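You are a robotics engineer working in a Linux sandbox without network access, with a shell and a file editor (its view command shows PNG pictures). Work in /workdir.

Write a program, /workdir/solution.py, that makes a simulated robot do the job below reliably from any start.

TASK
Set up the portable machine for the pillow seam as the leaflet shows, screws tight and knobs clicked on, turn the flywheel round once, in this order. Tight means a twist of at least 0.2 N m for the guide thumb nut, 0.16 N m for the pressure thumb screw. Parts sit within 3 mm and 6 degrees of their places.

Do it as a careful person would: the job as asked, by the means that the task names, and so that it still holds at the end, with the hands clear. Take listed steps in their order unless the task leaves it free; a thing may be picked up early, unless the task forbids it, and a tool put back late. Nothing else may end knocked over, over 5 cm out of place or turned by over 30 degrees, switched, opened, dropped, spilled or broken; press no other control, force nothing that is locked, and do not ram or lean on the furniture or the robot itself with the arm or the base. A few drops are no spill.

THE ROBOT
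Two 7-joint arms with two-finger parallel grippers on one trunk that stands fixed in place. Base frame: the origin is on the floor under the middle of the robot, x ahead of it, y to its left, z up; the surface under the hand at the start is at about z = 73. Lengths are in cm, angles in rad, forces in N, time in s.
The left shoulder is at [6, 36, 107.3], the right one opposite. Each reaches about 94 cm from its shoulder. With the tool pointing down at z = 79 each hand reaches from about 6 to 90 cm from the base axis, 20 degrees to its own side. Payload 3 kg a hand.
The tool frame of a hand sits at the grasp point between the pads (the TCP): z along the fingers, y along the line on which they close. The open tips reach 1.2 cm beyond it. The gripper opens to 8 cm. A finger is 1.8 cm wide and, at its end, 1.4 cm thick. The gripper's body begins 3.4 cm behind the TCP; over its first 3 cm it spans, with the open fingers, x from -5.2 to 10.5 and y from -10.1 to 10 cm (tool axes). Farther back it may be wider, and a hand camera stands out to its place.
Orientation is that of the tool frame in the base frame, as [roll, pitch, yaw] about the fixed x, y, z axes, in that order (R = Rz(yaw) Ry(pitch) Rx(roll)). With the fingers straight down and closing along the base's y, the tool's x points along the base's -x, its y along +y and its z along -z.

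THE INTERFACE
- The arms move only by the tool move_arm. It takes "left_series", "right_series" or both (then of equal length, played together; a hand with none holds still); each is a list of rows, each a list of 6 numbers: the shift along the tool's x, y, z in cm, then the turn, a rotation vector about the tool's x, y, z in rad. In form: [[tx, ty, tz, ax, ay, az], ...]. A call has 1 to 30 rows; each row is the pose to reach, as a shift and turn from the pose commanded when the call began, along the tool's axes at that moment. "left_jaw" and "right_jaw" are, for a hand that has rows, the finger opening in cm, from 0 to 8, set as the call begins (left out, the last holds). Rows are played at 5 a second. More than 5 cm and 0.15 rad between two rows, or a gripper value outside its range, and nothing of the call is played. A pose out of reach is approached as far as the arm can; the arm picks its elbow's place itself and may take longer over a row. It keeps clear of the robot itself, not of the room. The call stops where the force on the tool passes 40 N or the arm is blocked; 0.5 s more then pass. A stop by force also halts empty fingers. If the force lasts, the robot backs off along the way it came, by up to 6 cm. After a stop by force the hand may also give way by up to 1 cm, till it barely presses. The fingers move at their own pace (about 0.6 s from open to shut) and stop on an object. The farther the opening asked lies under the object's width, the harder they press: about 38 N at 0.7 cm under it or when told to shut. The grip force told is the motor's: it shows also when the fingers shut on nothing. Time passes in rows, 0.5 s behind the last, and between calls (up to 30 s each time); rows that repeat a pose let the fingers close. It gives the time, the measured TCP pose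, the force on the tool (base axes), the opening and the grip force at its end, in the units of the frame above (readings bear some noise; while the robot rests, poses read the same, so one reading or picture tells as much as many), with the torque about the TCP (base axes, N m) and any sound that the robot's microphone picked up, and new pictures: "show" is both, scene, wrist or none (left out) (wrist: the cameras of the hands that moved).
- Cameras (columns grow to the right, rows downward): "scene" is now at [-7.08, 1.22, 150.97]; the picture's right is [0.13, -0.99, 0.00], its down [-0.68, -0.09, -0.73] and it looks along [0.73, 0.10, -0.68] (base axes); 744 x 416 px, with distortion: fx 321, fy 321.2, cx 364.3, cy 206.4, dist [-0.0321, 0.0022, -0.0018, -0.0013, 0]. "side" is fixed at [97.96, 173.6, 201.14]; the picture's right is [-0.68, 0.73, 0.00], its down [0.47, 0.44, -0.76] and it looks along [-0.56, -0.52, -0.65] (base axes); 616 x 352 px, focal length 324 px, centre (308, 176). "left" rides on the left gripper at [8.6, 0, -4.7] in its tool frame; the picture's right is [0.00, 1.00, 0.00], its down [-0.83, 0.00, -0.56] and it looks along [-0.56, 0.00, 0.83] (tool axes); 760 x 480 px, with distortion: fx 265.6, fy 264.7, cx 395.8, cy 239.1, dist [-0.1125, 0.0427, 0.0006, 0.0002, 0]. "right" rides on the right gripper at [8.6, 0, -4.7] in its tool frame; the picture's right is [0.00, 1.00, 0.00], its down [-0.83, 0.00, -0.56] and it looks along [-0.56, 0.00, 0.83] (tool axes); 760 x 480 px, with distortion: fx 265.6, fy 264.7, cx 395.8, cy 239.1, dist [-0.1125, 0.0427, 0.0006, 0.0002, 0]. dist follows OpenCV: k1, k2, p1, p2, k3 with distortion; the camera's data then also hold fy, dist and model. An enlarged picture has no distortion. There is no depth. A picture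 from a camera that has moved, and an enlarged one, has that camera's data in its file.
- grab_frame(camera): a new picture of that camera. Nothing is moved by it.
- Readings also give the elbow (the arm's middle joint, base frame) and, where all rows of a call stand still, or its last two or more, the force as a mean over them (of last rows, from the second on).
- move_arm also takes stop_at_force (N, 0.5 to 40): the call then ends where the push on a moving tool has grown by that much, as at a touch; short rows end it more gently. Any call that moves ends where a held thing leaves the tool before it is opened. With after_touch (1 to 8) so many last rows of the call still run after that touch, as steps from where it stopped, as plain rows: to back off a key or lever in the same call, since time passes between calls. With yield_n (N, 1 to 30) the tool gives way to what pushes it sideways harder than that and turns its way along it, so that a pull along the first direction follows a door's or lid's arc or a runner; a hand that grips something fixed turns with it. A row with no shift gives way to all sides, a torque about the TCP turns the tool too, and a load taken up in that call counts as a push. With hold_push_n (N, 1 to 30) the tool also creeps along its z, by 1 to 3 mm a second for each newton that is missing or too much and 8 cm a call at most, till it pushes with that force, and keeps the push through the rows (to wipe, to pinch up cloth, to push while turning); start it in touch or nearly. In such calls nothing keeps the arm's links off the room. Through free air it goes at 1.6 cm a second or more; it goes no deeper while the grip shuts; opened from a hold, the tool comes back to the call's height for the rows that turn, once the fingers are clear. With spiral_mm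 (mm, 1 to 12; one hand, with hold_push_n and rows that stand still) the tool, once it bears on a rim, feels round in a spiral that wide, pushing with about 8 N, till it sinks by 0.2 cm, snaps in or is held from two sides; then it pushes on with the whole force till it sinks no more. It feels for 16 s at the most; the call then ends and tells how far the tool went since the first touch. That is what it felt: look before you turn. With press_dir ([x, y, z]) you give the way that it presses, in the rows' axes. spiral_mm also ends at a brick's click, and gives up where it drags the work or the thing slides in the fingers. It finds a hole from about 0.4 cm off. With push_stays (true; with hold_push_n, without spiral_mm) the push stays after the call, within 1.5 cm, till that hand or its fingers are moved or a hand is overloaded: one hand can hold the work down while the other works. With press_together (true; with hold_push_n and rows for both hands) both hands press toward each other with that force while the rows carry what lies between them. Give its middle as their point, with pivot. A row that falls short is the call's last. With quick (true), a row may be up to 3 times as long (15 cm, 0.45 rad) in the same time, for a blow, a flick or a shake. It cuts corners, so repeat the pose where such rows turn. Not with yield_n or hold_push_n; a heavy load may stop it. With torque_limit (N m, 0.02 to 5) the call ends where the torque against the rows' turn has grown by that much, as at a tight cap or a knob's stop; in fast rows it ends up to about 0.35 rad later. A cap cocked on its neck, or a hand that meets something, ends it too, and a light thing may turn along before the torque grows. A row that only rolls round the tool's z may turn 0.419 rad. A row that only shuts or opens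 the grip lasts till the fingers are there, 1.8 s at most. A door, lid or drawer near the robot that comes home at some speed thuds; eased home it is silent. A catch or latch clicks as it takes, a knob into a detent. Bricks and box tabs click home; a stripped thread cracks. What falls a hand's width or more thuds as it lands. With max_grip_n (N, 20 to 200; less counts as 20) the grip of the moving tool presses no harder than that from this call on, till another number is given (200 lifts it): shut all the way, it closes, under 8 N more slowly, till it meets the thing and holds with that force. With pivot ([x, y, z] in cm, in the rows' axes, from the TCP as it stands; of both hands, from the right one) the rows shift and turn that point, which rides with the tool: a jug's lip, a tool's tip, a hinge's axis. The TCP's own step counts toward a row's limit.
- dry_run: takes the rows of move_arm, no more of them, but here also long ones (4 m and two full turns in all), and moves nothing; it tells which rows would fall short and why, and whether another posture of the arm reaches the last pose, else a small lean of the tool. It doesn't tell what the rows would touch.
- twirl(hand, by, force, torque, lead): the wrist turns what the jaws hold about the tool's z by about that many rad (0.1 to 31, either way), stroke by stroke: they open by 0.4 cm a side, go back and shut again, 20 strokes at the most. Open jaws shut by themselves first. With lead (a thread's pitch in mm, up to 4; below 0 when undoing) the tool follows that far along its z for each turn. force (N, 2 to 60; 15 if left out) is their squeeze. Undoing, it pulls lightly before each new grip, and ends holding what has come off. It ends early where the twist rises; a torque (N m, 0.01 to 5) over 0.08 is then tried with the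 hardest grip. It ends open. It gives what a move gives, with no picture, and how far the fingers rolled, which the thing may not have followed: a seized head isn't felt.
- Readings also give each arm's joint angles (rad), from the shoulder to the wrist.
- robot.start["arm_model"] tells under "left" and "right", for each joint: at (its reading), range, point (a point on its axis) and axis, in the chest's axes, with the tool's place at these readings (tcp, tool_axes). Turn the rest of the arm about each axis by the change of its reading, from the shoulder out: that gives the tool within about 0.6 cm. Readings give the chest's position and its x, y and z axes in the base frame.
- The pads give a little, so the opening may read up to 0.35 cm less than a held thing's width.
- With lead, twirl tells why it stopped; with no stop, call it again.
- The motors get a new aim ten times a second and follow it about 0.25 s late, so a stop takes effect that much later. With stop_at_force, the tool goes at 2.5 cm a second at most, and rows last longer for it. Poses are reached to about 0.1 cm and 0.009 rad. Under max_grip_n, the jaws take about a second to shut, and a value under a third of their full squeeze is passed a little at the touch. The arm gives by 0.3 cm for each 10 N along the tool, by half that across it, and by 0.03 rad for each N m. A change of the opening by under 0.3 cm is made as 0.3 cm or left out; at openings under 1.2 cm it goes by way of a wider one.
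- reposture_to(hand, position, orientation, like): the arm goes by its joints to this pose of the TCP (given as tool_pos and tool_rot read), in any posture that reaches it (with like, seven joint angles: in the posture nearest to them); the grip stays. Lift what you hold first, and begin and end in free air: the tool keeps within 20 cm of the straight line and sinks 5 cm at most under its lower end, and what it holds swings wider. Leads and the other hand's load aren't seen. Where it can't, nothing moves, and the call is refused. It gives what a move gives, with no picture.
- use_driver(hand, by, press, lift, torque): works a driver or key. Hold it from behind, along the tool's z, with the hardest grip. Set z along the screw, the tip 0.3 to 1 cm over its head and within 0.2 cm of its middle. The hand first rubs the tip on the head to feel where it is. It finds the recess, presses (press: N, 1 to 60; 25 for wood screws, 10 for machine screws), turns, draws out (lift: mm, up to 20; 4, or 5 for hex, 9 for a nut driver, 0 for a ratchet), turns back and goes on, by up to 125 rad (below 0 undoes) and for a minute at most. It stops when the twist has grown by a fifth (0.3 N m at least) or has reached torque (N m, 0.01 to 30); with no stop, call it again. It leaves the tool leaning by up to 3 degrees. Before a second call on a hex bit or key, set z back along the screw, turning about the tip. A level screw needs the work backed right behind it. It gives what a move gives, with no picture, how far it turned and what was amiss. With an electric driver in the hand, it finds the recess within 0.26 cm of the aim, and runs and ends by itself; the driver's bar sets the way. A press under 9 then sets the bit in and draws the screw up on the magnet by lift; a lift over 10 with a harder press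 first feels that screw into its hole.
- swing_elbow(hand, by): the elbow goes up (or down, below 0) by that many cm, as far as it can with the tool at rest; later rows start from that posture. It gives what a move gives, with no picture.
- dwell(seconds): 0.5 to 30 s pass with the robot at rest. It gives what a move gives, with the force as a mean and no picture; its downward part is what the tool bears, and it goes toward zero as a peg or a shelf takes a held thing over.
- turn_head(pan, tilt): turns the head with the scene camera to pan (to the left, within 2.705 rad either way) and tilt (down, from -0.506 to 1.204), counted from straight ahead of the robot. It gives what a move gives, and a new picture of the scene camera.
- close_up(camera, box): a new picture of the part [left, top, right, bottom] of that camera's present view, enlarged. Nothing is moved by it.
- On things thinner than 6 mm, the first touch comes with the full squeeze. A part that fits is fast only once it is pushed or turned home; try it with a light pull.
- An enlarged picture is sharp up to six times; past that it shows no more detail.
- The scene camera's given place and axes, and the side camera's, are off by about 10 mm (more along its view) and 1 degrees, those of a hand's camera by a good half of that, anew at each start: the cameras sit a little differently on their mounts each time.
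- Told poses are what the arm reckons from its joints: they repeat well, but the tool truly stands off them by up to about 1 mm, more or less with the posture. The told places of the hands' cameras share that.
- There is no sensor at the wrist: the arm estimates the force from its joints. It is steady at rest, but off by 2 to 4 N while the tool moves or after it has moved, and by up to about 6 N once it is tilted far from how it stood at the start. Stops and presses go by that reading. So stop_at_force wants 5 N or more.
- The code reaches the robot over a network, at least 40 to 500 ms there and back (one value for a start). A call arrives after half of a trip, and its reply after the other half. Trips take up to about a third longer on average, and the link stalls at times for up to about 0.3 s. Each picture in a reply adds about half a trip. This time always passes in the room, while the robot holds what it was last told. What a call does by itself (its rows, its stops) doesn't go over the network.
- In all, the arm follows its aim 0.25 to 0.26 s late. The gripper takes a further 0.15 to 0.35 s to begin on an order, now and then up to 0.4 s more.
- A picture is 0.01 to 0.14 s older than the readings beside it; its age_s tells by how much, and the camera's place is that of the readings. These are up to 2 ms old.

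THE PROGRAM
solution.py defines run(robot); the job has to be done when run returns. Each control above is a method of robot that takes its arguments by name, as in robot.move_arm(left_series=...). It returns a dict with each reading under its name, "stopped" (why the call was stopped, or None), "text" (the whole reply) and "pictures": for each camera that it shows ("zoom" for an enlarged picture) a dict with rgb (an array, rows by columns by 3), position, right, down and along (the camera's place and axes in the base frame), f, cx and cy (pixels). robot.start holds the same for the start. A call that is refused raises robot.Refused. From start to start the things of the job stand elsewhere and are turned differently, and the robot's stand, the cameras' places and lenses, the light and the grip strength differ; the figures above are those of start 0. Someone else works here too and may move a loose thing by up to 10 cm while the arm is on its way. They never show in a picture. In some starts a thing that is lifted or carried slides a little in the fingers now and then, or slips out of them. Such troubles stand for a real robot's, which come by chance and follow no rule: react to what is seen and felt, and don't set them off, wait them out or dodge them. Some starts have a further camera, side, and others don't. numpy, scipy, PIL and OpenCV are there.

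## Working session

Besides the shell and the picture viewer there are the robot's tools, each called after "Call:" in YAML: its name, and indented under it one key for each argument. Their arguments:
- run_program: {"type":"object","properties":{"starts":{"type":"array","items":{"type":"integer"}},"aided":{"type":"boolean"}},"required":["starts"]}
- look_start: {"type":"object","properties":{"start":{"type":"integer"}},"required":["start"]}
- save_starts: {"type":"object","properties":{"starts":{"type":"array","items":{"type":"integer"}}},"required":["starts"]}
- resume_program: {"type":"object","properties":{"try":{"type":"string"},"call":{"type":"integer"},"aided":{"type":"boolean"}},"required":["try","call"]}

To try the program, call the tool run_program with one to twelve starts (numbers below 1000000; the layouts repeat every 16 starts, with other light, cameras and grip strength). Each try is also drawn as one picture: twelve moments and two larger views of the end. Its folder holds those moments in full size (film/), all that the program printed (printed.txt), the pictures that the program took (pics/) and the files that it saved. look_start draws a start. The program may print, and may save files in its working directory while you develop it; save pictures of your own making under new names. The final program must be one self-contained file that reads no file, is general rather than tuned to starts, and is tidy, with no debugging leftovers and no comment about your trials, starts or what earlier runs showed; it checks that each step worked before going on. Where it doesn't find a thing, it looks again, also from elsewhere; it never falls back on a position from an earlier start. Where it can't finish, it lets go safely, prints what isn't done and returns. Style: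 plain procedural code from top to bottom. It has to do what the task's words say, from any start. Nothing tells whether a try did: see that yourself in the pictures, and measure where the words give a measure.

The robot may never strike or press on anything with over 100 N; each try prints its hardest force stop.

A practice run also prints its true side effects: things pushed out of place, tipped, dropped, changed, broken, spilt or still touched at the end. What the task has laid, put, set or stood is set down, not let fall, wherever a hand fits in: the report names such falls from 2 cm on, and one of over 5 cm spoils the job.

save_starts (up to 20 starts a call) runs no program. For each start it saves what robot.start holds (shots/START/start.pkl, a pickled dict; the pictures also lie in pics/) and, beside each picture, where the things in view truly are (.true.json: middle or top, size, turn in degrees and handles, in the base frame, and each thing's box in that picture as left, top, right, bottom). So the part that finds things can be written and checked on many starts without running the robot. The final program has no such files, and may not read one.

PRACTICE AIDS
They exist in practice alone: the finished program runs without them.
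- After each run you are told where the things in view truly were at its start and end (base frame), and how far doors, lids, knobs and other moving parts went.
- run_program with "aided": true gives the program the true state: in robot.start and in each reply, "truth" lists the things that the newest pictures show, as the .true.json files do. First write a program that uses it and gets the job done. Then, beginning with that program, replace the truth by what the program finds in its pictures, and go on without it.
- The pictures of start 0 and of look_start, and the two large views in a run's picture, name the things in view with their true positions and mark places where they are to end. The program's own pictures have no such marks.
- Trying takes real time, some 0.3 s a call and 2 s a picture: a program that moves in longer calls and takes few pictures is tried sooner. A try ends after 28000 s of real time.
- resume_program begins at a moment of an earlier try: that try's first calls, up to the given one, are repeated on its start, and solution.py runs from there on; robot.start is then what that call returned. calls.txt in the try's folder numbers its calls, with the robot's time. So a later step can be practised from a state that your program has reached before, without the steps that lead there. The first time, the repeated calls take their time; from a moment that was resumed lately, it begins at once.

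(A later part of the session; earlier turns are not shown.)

```bash
cd /workdir && cat dev/debug.py dev/lib.py dev/sub.py dev/build.py dev/show.sh dev/calls.sh; ls runs | tail -20; ls dev
```

```text
# ---- debugging aids
import pickle, base64, zlib, time as _time
np.set_printoptions(precision=2, suppress=True, linewidth=200)
DEG = np.array([1, 1, 1, 57.3, 57.3, 57.3])
AB={'portable machine':'machine','bobbin case':'case','wound bobbin':'bobbin','throat plate':'plate','bobbin cover':'cover','half-inch edge guide':'guide','guide thumb nut':'nut','bed extension':'extension','width knob':'width knob','tension knob':'tension knob','pressure thumb screw':'screw','spare bobbin':'spare bobbin','spool holder pin':'pin','spool felt':'felt','top spool':'spool','spool cap':'cap'}
now.calls = 0; now.done_stages = []; TRUTH = {}; KEPT = [0]
def log(*a):
    with open("log.txt", "a") as f: print("[%d %.0fs]" % (now.calls, now.readings.get("time", 0)), *a, file=f)
_call = call
def call(control, **arguments):
    reply = _call(control, **arguments)
    t = reply.get("truth")
    if t:
        for th in (t["things"] if isinstance(t, dict) and "things" in t else t):
            if th["name"] in AB: TRUTH[AB[th["name"]]] = th
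    return reply
def err(name, pose=None, spot=None):
    pose = now.poses.get(name) if pose is None else pose
    if name not in TRUTH or pose is None: return ""
    t = TRUTH[name]
    if name == "machine":
        s = (0, 0, 0) if spot is None else spot
        return "ERR %s yaw %.1f" % (carry(pose, s) - carry(frame((*t["centre"][:2], t["centre"][2] - 11.2), t["yaw"]), s), (yaw_of(pose) - t["yaw"] + 180) % 360 - 180)
    return "ERR %s tilt %.0f/%d" % (carry(pose, middle(name)) - t["centre"], np.degrees(np.arccos(min(1, pose[2, 2]))), t["tilt"])
def on_machine(name):
    if name not in TRUTH or "machine" not in TRUTH: return ""
    m, t = TRUTH["machine"], TRUTH[name]
    return "%s yaw %.0f tilt %d" % (carry(inverse(frame((*m["centre"][:2], m["centre"][2] - 11.2), m["yaw"])), t["centre"]) - middle(name) - STEPS[name].seat, t["yaw"] - m["yaw"], t["tilt"])
def descr(a):
    T=a.tool; y=np.degrees(np.arctan2(-T[0,1],T[1,1])); t=np.degrees(np.arctan2(-T[2,0],-T[2,2]))
    return '%s(%.0f,%.0f) y%.0f t%.0f m%.1f'%(a.hand[0],T[0,3],T[1,3],y,t,a.merit)
def keep(views, name, pose):
    for v in views:
        p,a=outline(v,edges_of(SHAPES[name]),pose); k=in_sight(v,p,placed(SHAPES[name],pose)+known_shapes(name)); im=v.image.copy()
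        for q in np.round(project(v,p[k])).astype(int): im[q[1]-1:q[1]+2,q[0]-1:q[0]+2]=(255,0,255); im[q[1],q[0]]=(255,255,0)
        KEPT[0]+=1; cv2.imwrite("k%03d_%03d_%s.jpg"%(now.calls,KEPT[0],name.replace(" ","")),im[::-1,::-1,::-1])
def checkpoint(name):
    if name in now.done_stages or name in SKIP: return True
    pickle.dump({k: v for k, v in vars(now).items() if k not in ("robot", "readings")}, open("state_%s.pkl" % name.replace(" ", ""), "wb"))
    now.done_stages.append(name); log("=====", name)
    if name == STOP: raise SystemExit
    return False
def restore(robot):
    if "arm_model" in robot.start and robot.start.get("time", 0) == 0: return False
    vars(now).update(pickle.loads(zlib.decompress(base64.b64decode(STATE))), robot=robot, tools={}); note_readings(robot.start)
    return True
def final_look():
    m = now.poses.get("machine", frame((65, 10, 73)))
    call("turn_head", pan=float(np.arctan2(m[1, 3], m[0, 3] + 7)), tilt=0.75)
    log("FINAL", "; ".join("%s %s" % (n, on_machine(n)) for n in STEPS))
import os; os.environ["OPENBLAS_NUM_THREADS"]="1"
import glob,json,pickle,os,sys,time
for f in sorted(glob.glob('/workdir/src/*.py')): exec(compile(open(f).read(),f,'exec'))
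np.set_printoptions(precision=3,suppress=True,linewidth=170)
now.mount_error={h:np.eye(4) for h in HANDS}
MOUNT=np.eye(4); MOUNT[:3,:3]=np.c_[[0,1,0],[-.8271,0,-.562],[-.562,0,.8271]]; MOUNT[:3,3]=[8.35,0,-4.55]
def loadpic(f):
    c=json.load(open(f[:-4]+'.json')); c['rgb']=cv2.imread(f)[:,:,::-1].copy(); return c
def loadview(f,hand,tl=None,opening=8,mount=MOUNT):
    v=make_view(loadpic(f),hand,opening); v.tool=tl; v.file=f
    if tl is None: v.tool=v.told@inverse(mount)
    return v
def load_survey(d):
    log=pickle.load(open(d+'/log.pkl','rb'))[0]
    fs=[f for f in sorted(glob.glob(d+'/pics/*.png')) if '/000_' not in f]
    return [[loadview(f,h,t) for f in fs[5*i:5*i+5]] for i,(h,t) in enumerate(log)]
SURVEYS={0:'runs/015_start0',**{s:'runs/016_start%d'%s for s in(1,3,6,9,10,13)}}
AB={'portable machine':'machine','bobbin case':'case','wound bobbin':'bobbin','throat plate':'plate','bobbin cover':'cover','half-inch edge guide':'guide','guide thumb nut':'nut','bed extension':'extension','width knob':'width knob','tension knob':'tension knob','pressure thumb screw':'screw','spare bobbin':'spare bobbin','spool holder pin':'pin','spool felt':'felt','top spool':'spool','spool cap':'cap'}
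def truth(s):
    th={}
    for f in glob.glob(f'/workdir/shots/{s%16}/pics/*.true.json'):
        for t in json.load(open(f))['things']: th[AB[t['name']]]=t
    return th
def montage(ims,cols,out='/workdir/pics/a.png'):
    h=max(i.shape[0] for i in ims); w=max(i.shape[1] for i in ims)
    M=np.zeros((-(-len(ims)//cols)*h,cols*w,3),np.uint8)
    for k,i in enumerate(ims): M[k//cols*h:k//cols*h+i.shape[0],k%cols*w:k%cols*w+i.shape[1]]=np.clip(i,0,255)
    cv2.imwrite(out,M[:,:,::-1])
def draw(view,shapes,pose,size=300,others=(),margin=1.25,at=None,rad=None,text=''):
    p,a=outline(view,edges_of(shapes),pose); k=in_sight(view,p,placed(shapes,pose)+list(others)); uv=project(view,p)
    if at is None: c=(uv.min(0)+uv.max(0))/2; r=(uv.max(0)-uv.min(0)).max()/2*margin
    else: c=project(view,np.array(at)); r=rad*view.lens[0,0]/carry(inverse(camera_of(view)),at)[2]
    s=-size/2/r; A=np.array([[s,0,size/2-s*c[0]],[0,s,size/2-s*c[1]]])
    im=cv2.warpAffine(view.image,A,(size,size),flags=cv2.INTER_CUBIC)
    for q in uv[k]@A[:,:2].T+A[:,2]:
        q=np.round(q).astype(int)
        if 0<=q.min() and q.max()<size: im[q[1],q[0]]=(255,0,255); 
        if 0<=q.min() and q.max()<size-1: im[q[1]+1,q[0]]=(255,255,0)
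    if text: cv2.putText(im,text,(2,11),0,.38,(255,255,0))
    return im
def true_pose(t): return frame((*t['centre'][:2],t['centre'][2]-t['size'][2]/2),t['yaw'])
def old_views():
    V=[]
    for f in sorted(glob.glob('runs/005_start5/pics/*zoom.png'))[:-4]: V.append(loadview(f,'left'))
    for f in sorted(glob.glob('runs/006_start5/pics/*zoom.png')): V.append(loadview(f,'left' if int(os.path.basename(f)[:3])<38 else 'right'))
    return V
def stations_of(V):
    S=[]
    for v in V:
        if S and length(S[-1][0].told[:3,3]-v.told[:3,3])<.2: S[-1].append(v)
        else: S.append([v])
    return S
import re
def refine_dims(src,insts,reaches=(.2,.15,.1,.07,.05,.05),view_sigma=.1,fixed=(),tilt=.01,prior=.15):
    """src: model text; insts: list of [pose, views, others]; equal literals are tied"""
    names=[n for n in dict.fromkeys(re.findall(r'\d+\.\d+',src)) if n not in fixed]; x0=np.array([float(n) for n in names]); x=x0.copy()
    text=lambda x,f='%.7f': re.sub(r'\d+\.\d+',lambda m:f%x[names.index(m[0])] if m[0] in names else m[0],src)
    nd=len(x); nv=sum(len(i[1]) for i in insts); N=nd+6*len(insts)+3*nv; off=np.zeros((nv,3))
    for reach in reaches:
      for it in range(2):
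        sh=eval(text(x)); E=edges_of(sh,.1); dE=[]
        for k in range(nd):
            for e in(1e-4,-1e-4):
                E2=edges_of(eval(text(x+e*np.eye(nd)[k])),.1)
                if E2.shape==E.shape: dE.append((E2,e)); break
            else: dE.append((E,1))
        H=np.zeros((N,N)); g=np.zeros(N); j=0; res=[]
        for i,(P,vs,others) in enumerate(insts):
            for v in vs:
                Q=shifted(P,off[j]); p,a=outline(v,E,Q); k=in_sight(v,p,placed(sh,Q)+others)
                if k.sum()>5:
                    ac,o,c,px=edge_offsets(v,p[k],a[k],reach)
                    J=np.c_[np.array([np.sum((outline(v,E2[k],Q)[0]-p[k])*ac,1)/e for E2,e in dE]).T,ac,np.cross(p[k]-P[:3,3],ac),ac]
                    w=c/(max(reach/4,px/2)**2+o**2)/8; idx=np.r_[:nd,nd+6*i+np.arange(6),nd+6*len(insts)+3*j+np.arange(3)]
                    H[np.ix_(idx,idx)]+=J.T@(J*w[:,None]); g[idx]+=J.T@(w*o); res.append(c*(abs(o)<max(.03,px)))
                j+=1
        pr=np.r_[np.full(nd,1/prior**2),np.tile([1,1,1,1/tilt**2*100,1/tilt**2*100,1e3],len(insts)),np.full(3*nv,1/view_sigma**2)]
        d=np.linalg.solve(H+np.diag(pr),g-pr*np.r_[x-x0,np.zeros(6*len(insts)),off.ravel()])
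        x+=d[:nd]; off+=d[nd+6*len(insts):].reshape(-1,3)
        for i,I in enumerate(insts):
            t=d[nd+6*i:nd+6*i+6]; P=I[0].copy(); P[:3,:3]=Rotation.from_rotvec(t[3:]).as_matrix()@P[:3,:3]; P[:3,3]+=t[:3]; I[0]=P
    return text(x,'%.2f'),off,np.concatenate(res).mean()
def model_src(n):
    s=open('/workdir/src/22_models.py').read(); i=s.index('"%s": '%n)+len(n)+4
    if s[i]!='[': i=s.index('return ')+7
    j=i;d=0
    while True:
        d+=(s[j]=='[')-(s[j]==']'); j+=1
        if d==0: return s[i:j].replace('colour','"red"')
def setup(s):
    cal=pickle.load(open('/workdir/dev/cal.pkl','rb')); st=load_survey(SURVEYS[s]); now.mount_error=cal[s][0]; now.table=73.; now.poses={}; now.wood={h:np.zeros(3) for h in HANDS}
    wide=[v[0] for v in st]; tiles=sum([v[1:] for v in st],[])
    for h in HANDS: balance_colours(h,[v for v in wide if v.hand==h])
    return wide,tiles,cal[s][1]
def fake_world(s):
    global tool
    st=pickle.load(open('shots/%d/start.pkl'%s,'rb')); T=truth(s); now.table=73.; now.readings=st
    def tool(hand):
        r,p,y=np.degrees(st[hand+'_tool_rot']); return frame(st[hand+'_tool_pos'],y,p,r)
    now.arms={h:read_arm(st,h) for h in HANDS}
    f=np.array(T['felt']['centre'][:2]); f=np.round((f-(66.8,-13.5))/5)*5+(66.8,-13.5); M=frame((*(f+(.7,41)),73))
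    now.poses={'mat':M,'wide tray':M@frame((-4.6,21,0)),'narrow tray':M@frame((-4.6,-45,0)),'basket':M@frame((14,44.7,0)),'leaflet':M@frame((20,-43,0))}
    for n,t in T.items():
        now.poses[n]=true_pose(t)
        if n=='pin' and t['tilt']>45: now.poses[n]=frame(t['centre'],s*67,99)@frame(-middle(n))
    if os.path.exists('dev/poses%d.pkl'%s): now.poses['leaflet']=pickle.load(open('dev/poses%d.pkl'%s,'rb'))['leaflet']
def descr(a):
    T=a.tool; y=np.degrees(np.arctan2(-T[0,1],T[1,1])); t=np.degrees(np.arctan2(-T[2,0],-T[2,2]))
    return '%s(%.0f,%.0f) y%.0f t%.0f m%.1f'%(a.hand[0],T[0,3],T[1,3],y,t,a.merit)
def why(name,T,width,offsets=(),hands=HANDS):
    path=np.array(way_out(T,*offsets)); sh=obstacles(name); print(' room',np.round(hand_room(path,width+SLACK,sh),2).tolist())
    for h in hands:
        q=postures_for(h,path[:1]); print('  ',h,q[0].round(2),end=' ')
        for p in path:
            q,m=solve_arm(h,p[None],q,5); print('%.2f/%.1f'%(m[0],forearm_room(h,q,sh)[0]),end=' ')
        print()
def world(s):
    fake_world(s%16)
    for f in glob.glob('runs/027_start%d/state_machine.pkl'%(s%16)): now.poses['leaflet']=pickle.load(open(f,'rb'))['poses']['leaflet']
    if s>=16:
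        r=np.random.default_rng(s); d=np.r_[57.5+5*r.integers(5),7.5+5*r.integers(5),73]-now.poses['mat'][:3,3]
        now.poses={n:shifted(p,d) for n,p in now.poses.items()}
        if r.random()<.5: now.poses['machine']=now.poses['machine']@frame(yaw=180)
        P=now.poses['pin']
        if P[2,2]<.5:
            for _ in range(30):
                Q=frame(carry(P,middle('pin')),r.uniform(0,360),99)@frame(-middle('pin'))
                if clearance(carry(Q,skin('pin'))[None]+.3*UP,standing(obstacles('pin')))[0]>0: now.poses['pin']=Q; break
def survey_views(run):
    vars(now).update(pickle.load(open(run+'/state_machine.pkl','rb')))
    fs=[f for f in sorted(glob.glob(run+'/pics/*.png')) if '/000_' not in f][:50]
    st=[[loadview(f,HANDS[i>=5],None,8,now.first[HANDS[i>=5]].mount) for f in fs[5*i:5*i+5]] for i in range(10)]
    return [v[0] for v in st],sum([v[1:] for v in st],[])
def sub(f,*pairs):
    import glob; f=glob.glob('/workdir/src/'+f+'*')[0] if '/' not in f else f
    s=open(f).read()
    for a,b in zip(pairs[::2],pairs[1::2]):
        assert a in s,a
        s=s.replace(a,b)
    open(f,'w').write(s)
def redef(f,name,text):
    import glob,re; f=glob.glob('/workdir/src/'+f+'*')[0]; s=open(f).read()
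    i=s.index('def '+name+'('); m=re.search(r'\n\n\n',s[i:]+'\n\n\n'); j=i+m.end()
    open(f,'w').write(s[:i]+(text.strip('\n')+'\n\n\n' if text else '')+s[j:])
import glob,sys,base64,zlib,pickle,argparse
p=argparse.ArgumentParser(); p.add_argument('--state'); p.add_argument('--stop'); p.add_argument('--skip',default=''); p.add_argument('--extra'); p.add_argument('--final',action='store_true'); a=p.parse_args()
s=''.join(open(f).read().rstrip('\n')+'\n\n\n' for f in sorted(glob.glob('/workdir/src/*.py'))).rstrip('\n')+'\n'
if a.final: s=''.join(l.replace('# FINAL ','') for l in s.splitlines(True) if '# DEBUG' not in l)
else:
    s+=open('/workdir/dev/debug.py').read()+'STOP=%r; SKIP=%r\n'%(a.stop,a.skip.split(','))
    if a.state:
        b=open(a.state,'rb').read(); s+='STATE=%r\n'%base64.b64encode(zlib.compress(b)); print('resume at call',pickle.loads(b)['calls'])
    if a.extra: s+=open(a.extra).read()
compile(s,'solution.py','exec'); open('/workdir/solution.py','w').write(s)
#!/bin/bash
# usage: show.sh run_start from_step [pattern]
sed -n "/===== $2/,\$p" /workdir/runs/$1/log.txt | grep -E "${3:-plan|SEATED|SETBACK|lowered|!!|refused|pressed|machine to}" | sed -E 's/stopped in row [0-9]+ \((left|right) hand\): //; s/; the commanded pose is now the measured one//; s/the (left|right) tool went since the first touch//; s/  +/ /g; s/\[ /[/g; s/ \]/]/g' | cut -c1-${W:-170}
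#!/bin/bash
# usage: calls.sh run from to [regex]
awk -v a=$2 -v b=$3 '{n=substr($1,2)+0} n>=a && n<=b' /workdir/runs/$1/log.txt | grep -E "${4:-.}" | sed -E 's/stopped in row [0-9]+ \((left|right) hand\): //; s/; the commanded pose is now the measured one//; s/  +/ /g; s/\[ /[/g; s/ \]/]/g' | cut -c1-${W:-150}
021_start8
022_start8
023_start8
024_start8
025_start8
026_start8
027_start2
027_start4
027_start7
027_start8
028_start2
028_start4
028_start7
028_start8
029_start100
029_start105
029_start109
029_start96
029_start97
029_start99
base0.py
build.py
cal.pkl
cal5.pkl
calls.sh
debug.py
filt.py
large.pkl
lib.py
m5.npy
mach.pkl
mont.py
mot0.py
ortho.py
poses0.pkl
poses1.pkl
poses10.pkl
poses13.pkl
poses3.pkl
poses6.pkl
poses9.pkl
show.sh
sub.py
t1.py
t2.py
t3.py
t9.py
t_cal.py
t_col.py
t_dims.py
t_fit.py
t_hand.py
t_large.py
t_leaf.py
t_mach.py
t_parts.py
t_plan.py
t_top.py
tools.py
```

View /workdir/start0/pics/000_scene.png

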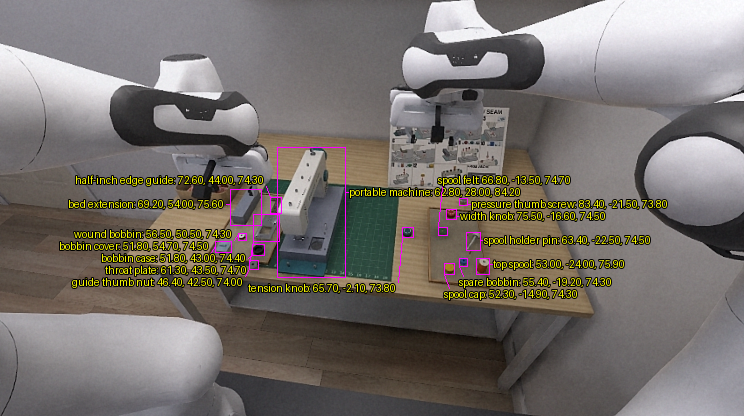

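```bash
cd /workdir && W=200 dev/show.sh 029_start105 "width knob" "plan|SEATED|SETBACK|lowered|!!|refused|pressed|stopped" | head -70; echo; W=200 dev/show.sh 029_start96 "pin" "plan|SEATED|SETBACK|lowered|!!|refused|pressed|stopped|in hand" | head -40
```

```text
[541 1173s] plan width knob r(91,-19) y-150 t-30 m3.3 r(61,15) y149 t-30 m6.7 False
[561 1219s] stopped row 6 (right hand): the force on the tool changed [-2.2, -0.5, 1.2] short by [-0.03 -0.03 -0.23]
[561 1219s] lowered [-0.24 0.05 0.08] [-2.2, -0.5, 1.2] ERR [-0.24 -0.05 0.04] tilt 0/1
[562 1221s] plan width knob l(61,15) y-1 t0 m8.2 l(78,8) y-16 t0 m6.9 True
[590 1275s] stopped row 10 (left hand): the force on the tool changed [1.6, 0.9, 3.3] short by [0.02 -0.02 -0.36]
[590 1275s] lowered [-0.01 -0.04 0.21] [1.6, 0.9, 3.3] ERR [-0.11 -0.02 -0.02] tilt 1/0
[591 1277s] !! move_arm snap []
[591 1277s] pressed 28 [0.04 0.01 0.08] [-9.6, 5.6, 28.3] ['heard: snap', '1, the hardest at 40 N']
[597 1286s] SEATED width knob 0.89 [0.01 0.03 0.07 0.83 -0.03 -0.] true [-0.02 -0.07 -0.] yaw -34 tilt 0
[598 1289s] plan tension knob l(59,-13) y-30 t0 m8.3 l(78,14) y-16 t0 m7.4 True
[623 1333s] lowered [0.02 0. 0.17] [0.6, 1.5, 6.9] ERR [-0.13 0.03 -0.01] tilt 0/0
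[624 1336s] !! move_arm snap []
[624 1336s] pressed 28 [0.04 -0.02 0.06] [-11.3, 4.6, 28.0] ['heard: snap', '1, the hardest at 40 N']
[630 1344s] SEATED tension knob 0.88 [0.02 0.03 0.09 0.8 -0.15 0.] true [-0.03 -0.07 -0.] yaw 10 tilt 0
[631 1347s] plan screw r(84,-27) y0 t-0 m8.3 r(61,12) y14 t0 m8.2 False
[650 1389s] stopped row 6 (right hand): the force on the tool changed [-0.7, -1.9, 1.9] short by [-0.07 -0.02 -0.38]
[650 1389s] lowered [0.03 0.07 0.23] [-0.7, -1.9, 1.9] ERR [0.13 0.17 0.14] tilt 0/0
[651 1391s] plan screw l(61,12) y-16 t0 m8.3 l(78,19) y-16 t0 m8.3 True
[667 1426s] !! move_arm thud []
[667 1426s] stopped row 10 (left hand): the held thing left the tool; [0.9, 2.5, 1.8] short by [0.01 0.01 3.39]
[667 1426s] SETBACK the left hand met something on its way
[685 1443s] plan screw l(61,12) y-15 t-0 m8.3 l(78,19) y-16 t0 m8.3 True
[708 1490s] stopped row 7 (left hand): the force on the tool changed [0.5, 1.2, 2.6] short by [0.01 0.01 -0.54]
[708 1490s] lowered [0.04 0.05 0.39] [0.5, 1.2, 2.6] ERR [-0.13 -0.01 -0.11] tilt 0/0
[709 1497s] stopped row 10 (left hand): it sank and bears again, or i [4.5, 1.6, 1.6] short by [0.18 0.34 0.35]
[709 1497s] pressed 8 [-0.12 -0.29 0.04] [4.5, 1.6, 1.6] : it sank and bears again, [': [-0.2, -0.35, -0.34]', '1, the hardest at 40 N']
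[710 1498s] lowered [-0.12 -0.29 0.04] [5.6, 1.4, 2.8] ERR [-0.11 0.05 -0.06] tilt 1/0
[713 1653s] ['stops so far: 1, the hardest at 40 N', 'fingers rolled: 2.356', 'strokes: 3', 'stopped: the twist at the wrist rose to the torque asked for'] [-0.05, 0.26, 0.06] [0.05 0.1 -0.9] yaw -61 
[718 1663s] SEATED screw 0.66 [0.32 -0.02 0.16 0.04 -0.17 -0.] true [0.05 0.1 -0.9] yaw -61 tilt 0
[719 1665s] plan spare bobbin r(62,-32) y0 t15 m7.5 r(78,-5) y-45 t15 m6.7 True
[746 1716s] stopped row 7 (right hand): the force on the tool changed [-1.1, -2.3, -0.2] short by [-0.02 -0.02 -1.69]
[746 1716s] lowered [0.01 0.11 1.54] [-1.1, -2.3, -0.2] ERR [0.15 -0.1 0.19] tilt 1/0
[747 1720s] stopped row 10 (right hand): it sank and bears again, or [-0.2, -1.5, 0.0] short by [-0.03 0.26 1.61]
[747 1720s] pressed 8 [0.04 -0.15 -0.07] [-0.2, -1.5, 0.0] ): it sank and bears again ['h: [0.02, -0.21, -1.6]', '1, the hardest at 40 N']
[748 1722s] lowered [0.04 -0.15 -0.07] [0.7, -1.8, 1.8] ERR [0.18 -0.06 0.18] tilt 1/0
[753 1729s] SEATED spare bobbin 0.86 [0.03 0.15 -0.18 1.6 -0.04 -0.] true [0.22 -0.1 -0.] yaw -45 tilt 0
[753 1729s] plan pin r(72,-29) y-172 t19 m6.2 r(78,1) y179 t-80 m1.9 True
[779 1781s] stopped row 4 (right hand): the force on the tool changed [-7.6, -2.5, -2.6] short by [0.12 0.04 -0.93]
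[779 1781s] lowered [-0.05 -0.13 0.77] [-7.6, -2.5, -2.6] ERR [-0.09 -0.34 -0.13] tilt 0/1
[780 1799s] pressed 8 [-0.07 -0.14 0.34] [7.0, 0.3, 6.7] [' [-0.04, -0.05, -0.24]', '1, the hardest at 40 N']
[782 1802s] stopped row 4 (right hand): the force on the tool changed [-4.0, 0.8, -1.6] short by [-0.01 0.01 -0.47]
[782 1802s] lowered [-0.06 -0.14 0.33] [-4.0, 0.8, -1.6] ERR [-0.08 -0.31 -0.08] tilt 2/2
[789 1812s] stopped row 7 (right hand): the force on the tool changed [-10.6, -1.7, -2.9] short by [0.2 0.15 -0.83]
[789 1812s] lowered [-0.06 -0.11 0.68] [-10.6, -1.7, -2.9] ERR [-0.09 -0.34 -0.15] tilt 0/0
[790 1830s] pressed 8 [-0.04 -0.14 0.33] [1.9, -1.3, 4.1] [' [-0.02, -0.05, -0.24]', '1, the hardest at 40 N']
[791 1831s] stopped row 4 (right hand): the force on the tool changed [-4.3, 2.2, -1.1] short by [0.01 0.01 -0.46]
[791 1831s] lowered [-0.04 -0.15 0.32] [-4.3, 2.2, -1.1] ERR [-0.06 -0.29 -0.11] tilt 2/2
[798 1841s] stopped row 5 (right hand): the force on the tool changed [-2.1, -0.5, -2.0] short by [-0.09 0.17 -0.77]
[798 1841s] lowered [-0.07 -0.11 0.62] [-2.1, -0.5, -2.0] ERR [-0.07 -0.34 -0.12] tilt 1/1
[799 1848s] stopped row 10 (right hand): it sank and bears again, or [-4.5, 1.9, -0.3] short by [-0. 0.02 0.17]
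[799 1848s] pressed 8 [-0.06 -0.12 0.45] [-4.5, 1.9, -0.3] ): it sank and bears again [': [-0.01, -0.02, -0.1]', '1, the hardest at 40 N']
[800 1849s] stopped row 4 (right hand): the force on the tool changed [-4.4, 0.9, 0.2] short by [0. -0. -0.6]
[800 1849s] lowered [-0.06 -0.12 0.45] [-4.4, 0.9, 0.2] ERR [-0.09 -0.29 -0.09] tilt 1/0
[807 1859s] stopped row 4 (right hand): the force on the tool changed [-4.2, -0.1, -3.2] short by [0.05 0.05 -0.91]
[807 1859s] lowered [-0.07 -0.11 0.76] [-4.2, -0.1, -3.2] ERR [-0.05 -0.37 -0.09] tilt 1/0
[808 1866s] stopped row 10 (right hand): it sank and bears again, or [-2.9, 2.1, -2.4] short by [0. -0.02 0.31]
[808 1866s] pressed 8 [-0.06 -0.09 0.45] [-2.9, 2.1, -2.4] ): it sank and bears again [' [-0.01, -0.01, -0.09]', '1, the hardest at 40 N']
[809 1868s] stopped row 4 (right hand): the force on the tool changed [-4.3, 1.3, -1.1] short by [-0. 0. -0.6]
[809 1868s] lowered [-0.06 -0.09 0.45] [-4.3, 1.3, -1.1] ERR [0.02 -0.36 -0.09] tilt 0/1
[816 1878s] stopped row 7 (right hand): the force on the tool changed [-4.7, -2.2, -3.3] short by [-0.01 0.19 -0.72]
[816 1878s] lowered [-0.06 -0.09 0.57] [-4.7, -2.2, -3.3] ERR [-0.06 -0.34 -0.08] tilt 0/0
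[817 1889s] stopped row 10 (right hand): it sank and bears again, or [-6.1, -0.5, -0.8] short by [0.01 0.01 0.19]
[817 1889s] pressed 8 [-0.06 -0.09 0.39] [-6.1, -0.5, -0.8] ): it sank and bears again ['h: [-0.01, 0.0, -0.14]', '1, the hardest at 40 N']
[818 1891s] stopped row 4 (right hand): the force on the tool changed [-5.1, 1.4, -1.3] short by [0. -0. -0.53]
[818 1891s] lowered [-0.06 -0.09 0.38] [-5.1, 1.4, -1.3] ERR [0.01 -0.35 -0.16] tilt 0/1
[819 1892s] SETBACK the pin does not go home
[821 1897s] reposture refused [1.46 1.17 -1.41 1.73 -0.2 -0.17 -1.78] [0.32 0.44 0.31 1.5 0.2 1.28 -1.8]
[824 1908s] !! move_arm thud []
[824 1908s] stopped row 9 (right hand): the held thing left the tool; [-1.1, 0.7, 0.7] short by [-0.1 0.02 -5.6]
[824 1908s] SETBACK the right hand met something on its way

[693 1451s] plan pin r(65,-24) y-30 t19 m4.9 r(78,8) y180 t-80 m3.5 True
[707 1477s] in hand 0.44 0.34 [-0.03 -0.08 2.14] ERR [-0.26 0.11 0.32] tilt 97/99
[708 1480s] reposture refused [0.64 0.06 -0.41 2.07 -0.28 0.79 0.93] [1.23 0.82 -0.95 1.4 -1.41 0.26 -1.]
[713 1492s] in hand 0.56 0.49 [0.03 -0. 1.51] ERR [-0.44 0.1 0.15] tilt 4/1
[715 1494s] in hand 0.50 0.44 [0. -0. 0.49] ERR [-0.42 0.12 0.14] tilt 4/1
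[717 1496s] in hand 0.51 0.41 [0.01 -0. 0.05] ERR [-0.42 0.13 0.19] tilt 4/1
[720 1501s] stopped row 6 (right hand): the force on the tool changed [-1.1, -0.8, 1.9] short by [-0.07 0.13 -0.96]
[720 1501s] lowered [0.09 -0.14 0.82] [-1.1, -0.8, 1.9] ERR [-0.35 -0.05 0.26] tilt 4/2
[721 1506s] stopped row 10 (right hand): it sank and bears again, or [-7.8, -2.1, 4.3] short by [-0.03 0. 0.17]
[721 1506s] pressed 8 [0.12 -0.13 0.64] [-7.8, -2.1, 4.3] ): it sank and bears again ['ch: [0.01, 0.0, -0.12]', ', the hardest at 100 N']
[723 1508s] stopped row 5 (right hand): the force on the tool changed [-0.9, 2.1, 2.2] short by [0. -0. -0.79]
[723 1508s] lowered [0.11 -0.13 0.65] [-0.9, 2.1, 2.2] ERR [-0.33 -0.04 0.19] tilt 5/2
[725 1510s] in hand 0.51 0.45 [0.01 -0. 0.21] ERR [-0.43 0.09 0.16] tilt 4/1
[730 1516s] stopped row 3 (right hand): the force on the tool changed [-5.1, 1.3, 2.8] short by [0.06 0.09 -1.18]
[730 1516s] lowered [0.1 -0.1 1.03] [-5.1, 1.3, 2.8] ERR [-0.45 -0.01 0.26] tilt 5/1
[731 1525s] stopped row 10 (right hand): it sank and bears again, or [-2.2, -0.8, 1.2] short by [0.01 0.02 0.39]
[731 1525s] pressed 8 [0.1 -0.1 0.65] [-2.2, -0.8, 1.2] ): it sank and bears again [' [-0.02, -0.02, -0.18]', ', the hardest at 100 N']
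[732 1526s] stopped row 4 (right hand): the force on the tool changed [-1.3, 0.3, 0.8] short by [0. 0. -0.8]
[732 1526s] lowered [0.1 -0.1 0.65] [-1.3, 0.3, 0.8] ERR [-0.41 -0.04 0.28] tilt 6/1
[734 1528s] in hand 0.55 0.53 [-0.02 0. 0.43] ERR [-0.52 0.07 0.13] tilt 5/1
[739 1535s] stopped row 5 (right hand): the force on the tool changed [2.5, 4.0, -0.3] short by [-0.04 0. -1.06]
[739 1535s] lowered [-0.04 -0. 0.91] [2.5, 4.0, -0.3] ERR [-0.45 -0.02 0.22] tilt 5/1
[740 1540s] stopped row 10 (right hand): it sank and bears again, or [-1.4, -0.5, 0.1] short by [0.01 -0.02 0.11]
[740 1540s] pressed 8 [-0.06 0.01 0.8] [-1.4, -0.5, 0.1] ): it sank and bears again ['h: [0.01, 0.02, -0.09]', ', the hardest at 100 N']
[741 1542s] stopped row 4 (right hand): the force on the tool changed [-5.1, -1.0, 2.0] short by [0. 0. -0.94]
[741 1542s] lowered [-0.05 0.01 0.79] [-5.1, -1.0, 2.0] ERR [-0.46 0.01 0.2] tilt 5/1
[743 1543s] in hand 0.52 0.44 [0.11 0. 0.34] ERR [-0.54 0.13 0.25] tilt 5/1
[748 1550s] stopped row 5 (right hand): the force on the tool changed [-2.0, 2.9, 2.5] short by [0. -0.02 -1.18]
[748 1550s] lowered [-0.04 0.04 1.03] [-2.0, 2.9, 2.5] ERR [-0.46 -0.06 0.3] tilt 6/2
[749 1554s] stopped row 10 (right hand): it sank and bears again, or [-1.2, 3.1, 2.7] short by [0.01 0. 0.1]
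[749 1554s] pressed 8 [-0.05 0.04 0.94] [-1.2, 3.1, 2.7] ): it sank and bears again ['uch: [0.0, 0.0, -0.09]', ', the hardest at 100 N']
[750 1556s] stopped row 4 (right hand): the force on the tool changed [-4.5, 1.8, 2.6] short by [0. -0.01 -1.09]
[750 1556s] lowered [-0.05 0.05 0.94] [-4.5, 1.8, 2.6] ERR [-0.48 -0.04 0.3] tilt 6/2
[752 1557s] in hand 0.57 0.56 [0.05 -0. 0.46] ERR [-0.59 0.12 0.3] tilt 6/1
[757 1564s] stopped row 6 (right hand): the force on the tool changed [-4.4, -3.0, 2.8] short by [-0.02 0.02 -1.13]
[757 1564s] lowered [-0. 0.03 0.99] [-4.4, -3.0, 2.8] ERR [-0.55 -0.03 0.36] tilt 6/1
[758 1570s] stopped row 10 (right hand): it sank and bears again, or [-1.3, 2.4, 3.3] short by [0.01 0.01 0.04]
[758 1570s] pressed 8 [-0.01 0.01 0.95] [-1.3, 2.4, 3.3] ): it sank and bears again ['h: [-0.01, 0.0, -0.04]', ', the hardest at 100 N']
[759 1571s] stopped row 4 (right hand): the force on the tool changed [-1.5, 2.5, 2.8] short by [0. -0. -1.1]
[759 1571s] lowered [-0.01 0.01 0.95] [-1.5, 2.5, 2.8] ERR [-0.58 -0.07 0.32] tilt 6/2
```

```bash
cd /workdir && grep -A90 "===== nut" runs/029_start96/log.txt | grep -E "stroke|plan|lowered|stopped" | cut -c1-150 | sed -n '1,8p;30,60p'; grep -c stroke runs/029_start96/log.txt runs/029_start105/log.txt; grep stroke runs/029_start105/log.txt | tail -12 | cut -c1-150; ls pics | head -30
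```

```text
[288 481s] plan nut l(46,42) y-169 t4 m2.8 l(71,19) y-0 t28 m7.0 True
[311 526s] stopped row 5 (left hand): the force on the tool changed  [1.7, 0.1, -0.5] short by [-0.04  0.03 -1.32]
[311 526s] lowered [ 0.04 -0.06  1.17] [1.7, 0.1, -0.5] ERR [-0.04 -0.21  0.04] tilt 0/4
[312 529s] stopped row 10 (left hand): it sank and bears again, or i [1.3, 0.2, 2.5] short by [0.21 0.02 1.05]
[313 530s] lowered [-0.18 -0.06  0.12] [0.0, 1.2, 7.4] ERR [-0.06 -0.21 -0.01] tilt 1/0
[315 534s] stroke 0.02 [0.9, 1.4, 0.3] [-0.02  0.04  0.  ] yaw -36 tilt 0 [76.2, 16.1, 84.2] -90.0
[319 543s] stroke 0.01 [-0.8, -1.9, -1.1] [-0.02  0.04  0.  ] yaw 265 tilt 0 [76.3, 16.1, 84.2] -90.0
[323 553s] stroke -0.01 [-1.6, -0.7, 0.6] [-0.02 -0.06  0.  ] yaw 205 tilt 0 [76.4, 16.1, 84.2] -90.0
[411 765s] stroke 0.03 [1.4, 1.6, -1.3] [-0.02 -0.06 -0.4 ] yaw -31 tilt 0 [76.5, 16.1, 84.2] -90.0
[415 774s] stroke 0.00 [1.0, -1.2, 1.0] [-0.12 -0.06 -0.4 ] yaw 270 tilt 0 [76.5, 16.1, 84.2] -90.0
[419 784s] stroke 0.03 [1.4, -0.2, -0.2] [-0.02 -0.06 -0.4 ] yaw 210 tilt 0 [76.5, 16.1, 84.2] -90.0
[423 794s] stroke 0.02 [-0.8, 0.1, -0.7] [-0.02 -0.06 -0.5 ] yaw 151 tilt 0 [76.5, 16.1, 84.2] -90.0
[427 803s] stroke 0.02 [0.0, 0.8, 0.6] [-0.02 -0.06 -0.5 ] yaw 92 tilt 0 [76.5, 16.1, 84.2] -90.0
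[431 813s] stroke -0.01 [-1.1, -0.5, -0.4] [-0.02 -0.06 -0.5 ] yaw 33 tilt 0 [76.5, 16.1, 84.2] -90.0
[435 822s] stroke -0.02 [0.4, -0.7, -0.6] [-0.02 -0.06 -0.5 ] yaw -25 tilt 0 [76.5, 16.1, 84.2] -90.0
[439 831s] stroke -0.04 [-1.4, -1.4, 0.7] [-0.02 -0.06 -0.5 ] yaw -85 tilt 0 [76.5, 16.1, 84.2] -90.0
[443 841s] stroke -0.02 [0.3, -0.2, 0.7] [-0.12 -0.06 -0.5 ] yaw 214 tilt 0 [76.5, 16.1, 84.2] -90.0
[447 850s] stroke -0.01 [0.5, -0.2, 0.3] [-0.12 -0.06 -0.6 ] yaw 155 tilt 0 [76.5, 16.1, 84.2] -90.0
[451 860s] stroke 0.02 [0.7, -1.2, 0.5] [-0.12 -0.06 -0.6 ] yaw 97 tilt 0 [76.5, 16.1, 84.2] -90.0
[455 870s] stroke 0.01 [0.2, -1.0, -0.9] [-0.02 -0.06 -0.6 ] yaw 35 tilt 0 [76.5, 16.2, 84.2] -90.0
[459 879s] stroke 0.12 [1.5, -0.3, -0.2] [-0.02 -0.06 -0.6 ] yaw -20 tilt 0 [76.5, 16.2, 84.2] -90.0
runs/029_start96/log.txt:44
runs/029_start105/log.txt:51
[474 1018s] stroke 0.04 [1.4, -0.1, 1.9] [-0.04 -0.02 -0.6 ] yaw 26 tilt 0 [76.5, 9.4, 84.2] -91.0
[478 1028s] stroke 0.13 [0.7, 1.0, 1.6] [-0.03 -0.12 -0.6 ] yaw 26 tilt 0 [76.5, 9.4, 84.2] -91.0
[482 1036s] stroke 0.01 [-0.9, 0.4, 1.0] [-0.02 -0.06 -0.6 ] yaw 24 tilt 0 [76.5, 9.5, 84.2] -90.0
[486 1048s] stroke 0.02 [0.6, 1.5, 0.9] [-0.02 -0.06 -0.6 ] yaw 24 tilt 0 [76.5, 9.5, 84.2] -90.0
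[490 1059s] stroke 0.28 [2.1, -0.1, 1.1] [-0.02 -0.06 -0.6 ] yaw 23 tilt 0 [76.5, 9.5, 84.2] -90.0
[494 1070s] stroke 0.09 [-0.9, 0.7, 1.5] [ 0.07 -0.12 -0.6 ] yaw 24 tilt 0 [76.5, 9.5, 84.2] -91.0
[498 1080s] stroke 0.12 [0.6, 0.6, 0.9] [-0.04 -0.02 -0.6 ] yaw 15 tilt 0 [76.5, 9.4, 84.2] -91.0
[502 1091s] stroke 0.22 [1.0, 0.8, 0.4] [-0.04 -0.02 -0.6 ] yaw 15 tilt 0 [76.5, 9.4, 84.2] -91.0
[506 1103s] stroke 0.25 [-0.9, 1.5, 1.5] [-0.03 -0.12 -0.6 ] yaw 14 tilt 0 [76.6, 9.4, 84.2] -91.0
[711 1564s] ['stops so far: 1, the hardest at 40 N', 'fingers rolled: 19.199', 'strokes: 7'] [-0.36, 0.21, 0.0] [ 0.05  0.1  -0.6 ] yaw -81 tilt 0
[712 1627s] ['stops so far: 1, the hardest at 40 N', 'fingers rolled: 15.708', 'strokes: 6'] [-0.24, 0.26, -0.02] [ 0.05  0.1  -0.9 ] yaw 98 tilt 0
[713 1653s] ['stops so far: 1, the hardest at 40 N', 'fingers rolled: 2.356', 'strokes: 3', 'stopped: the twist at the wrist rose to the torque asked 
a.png
b.png
```

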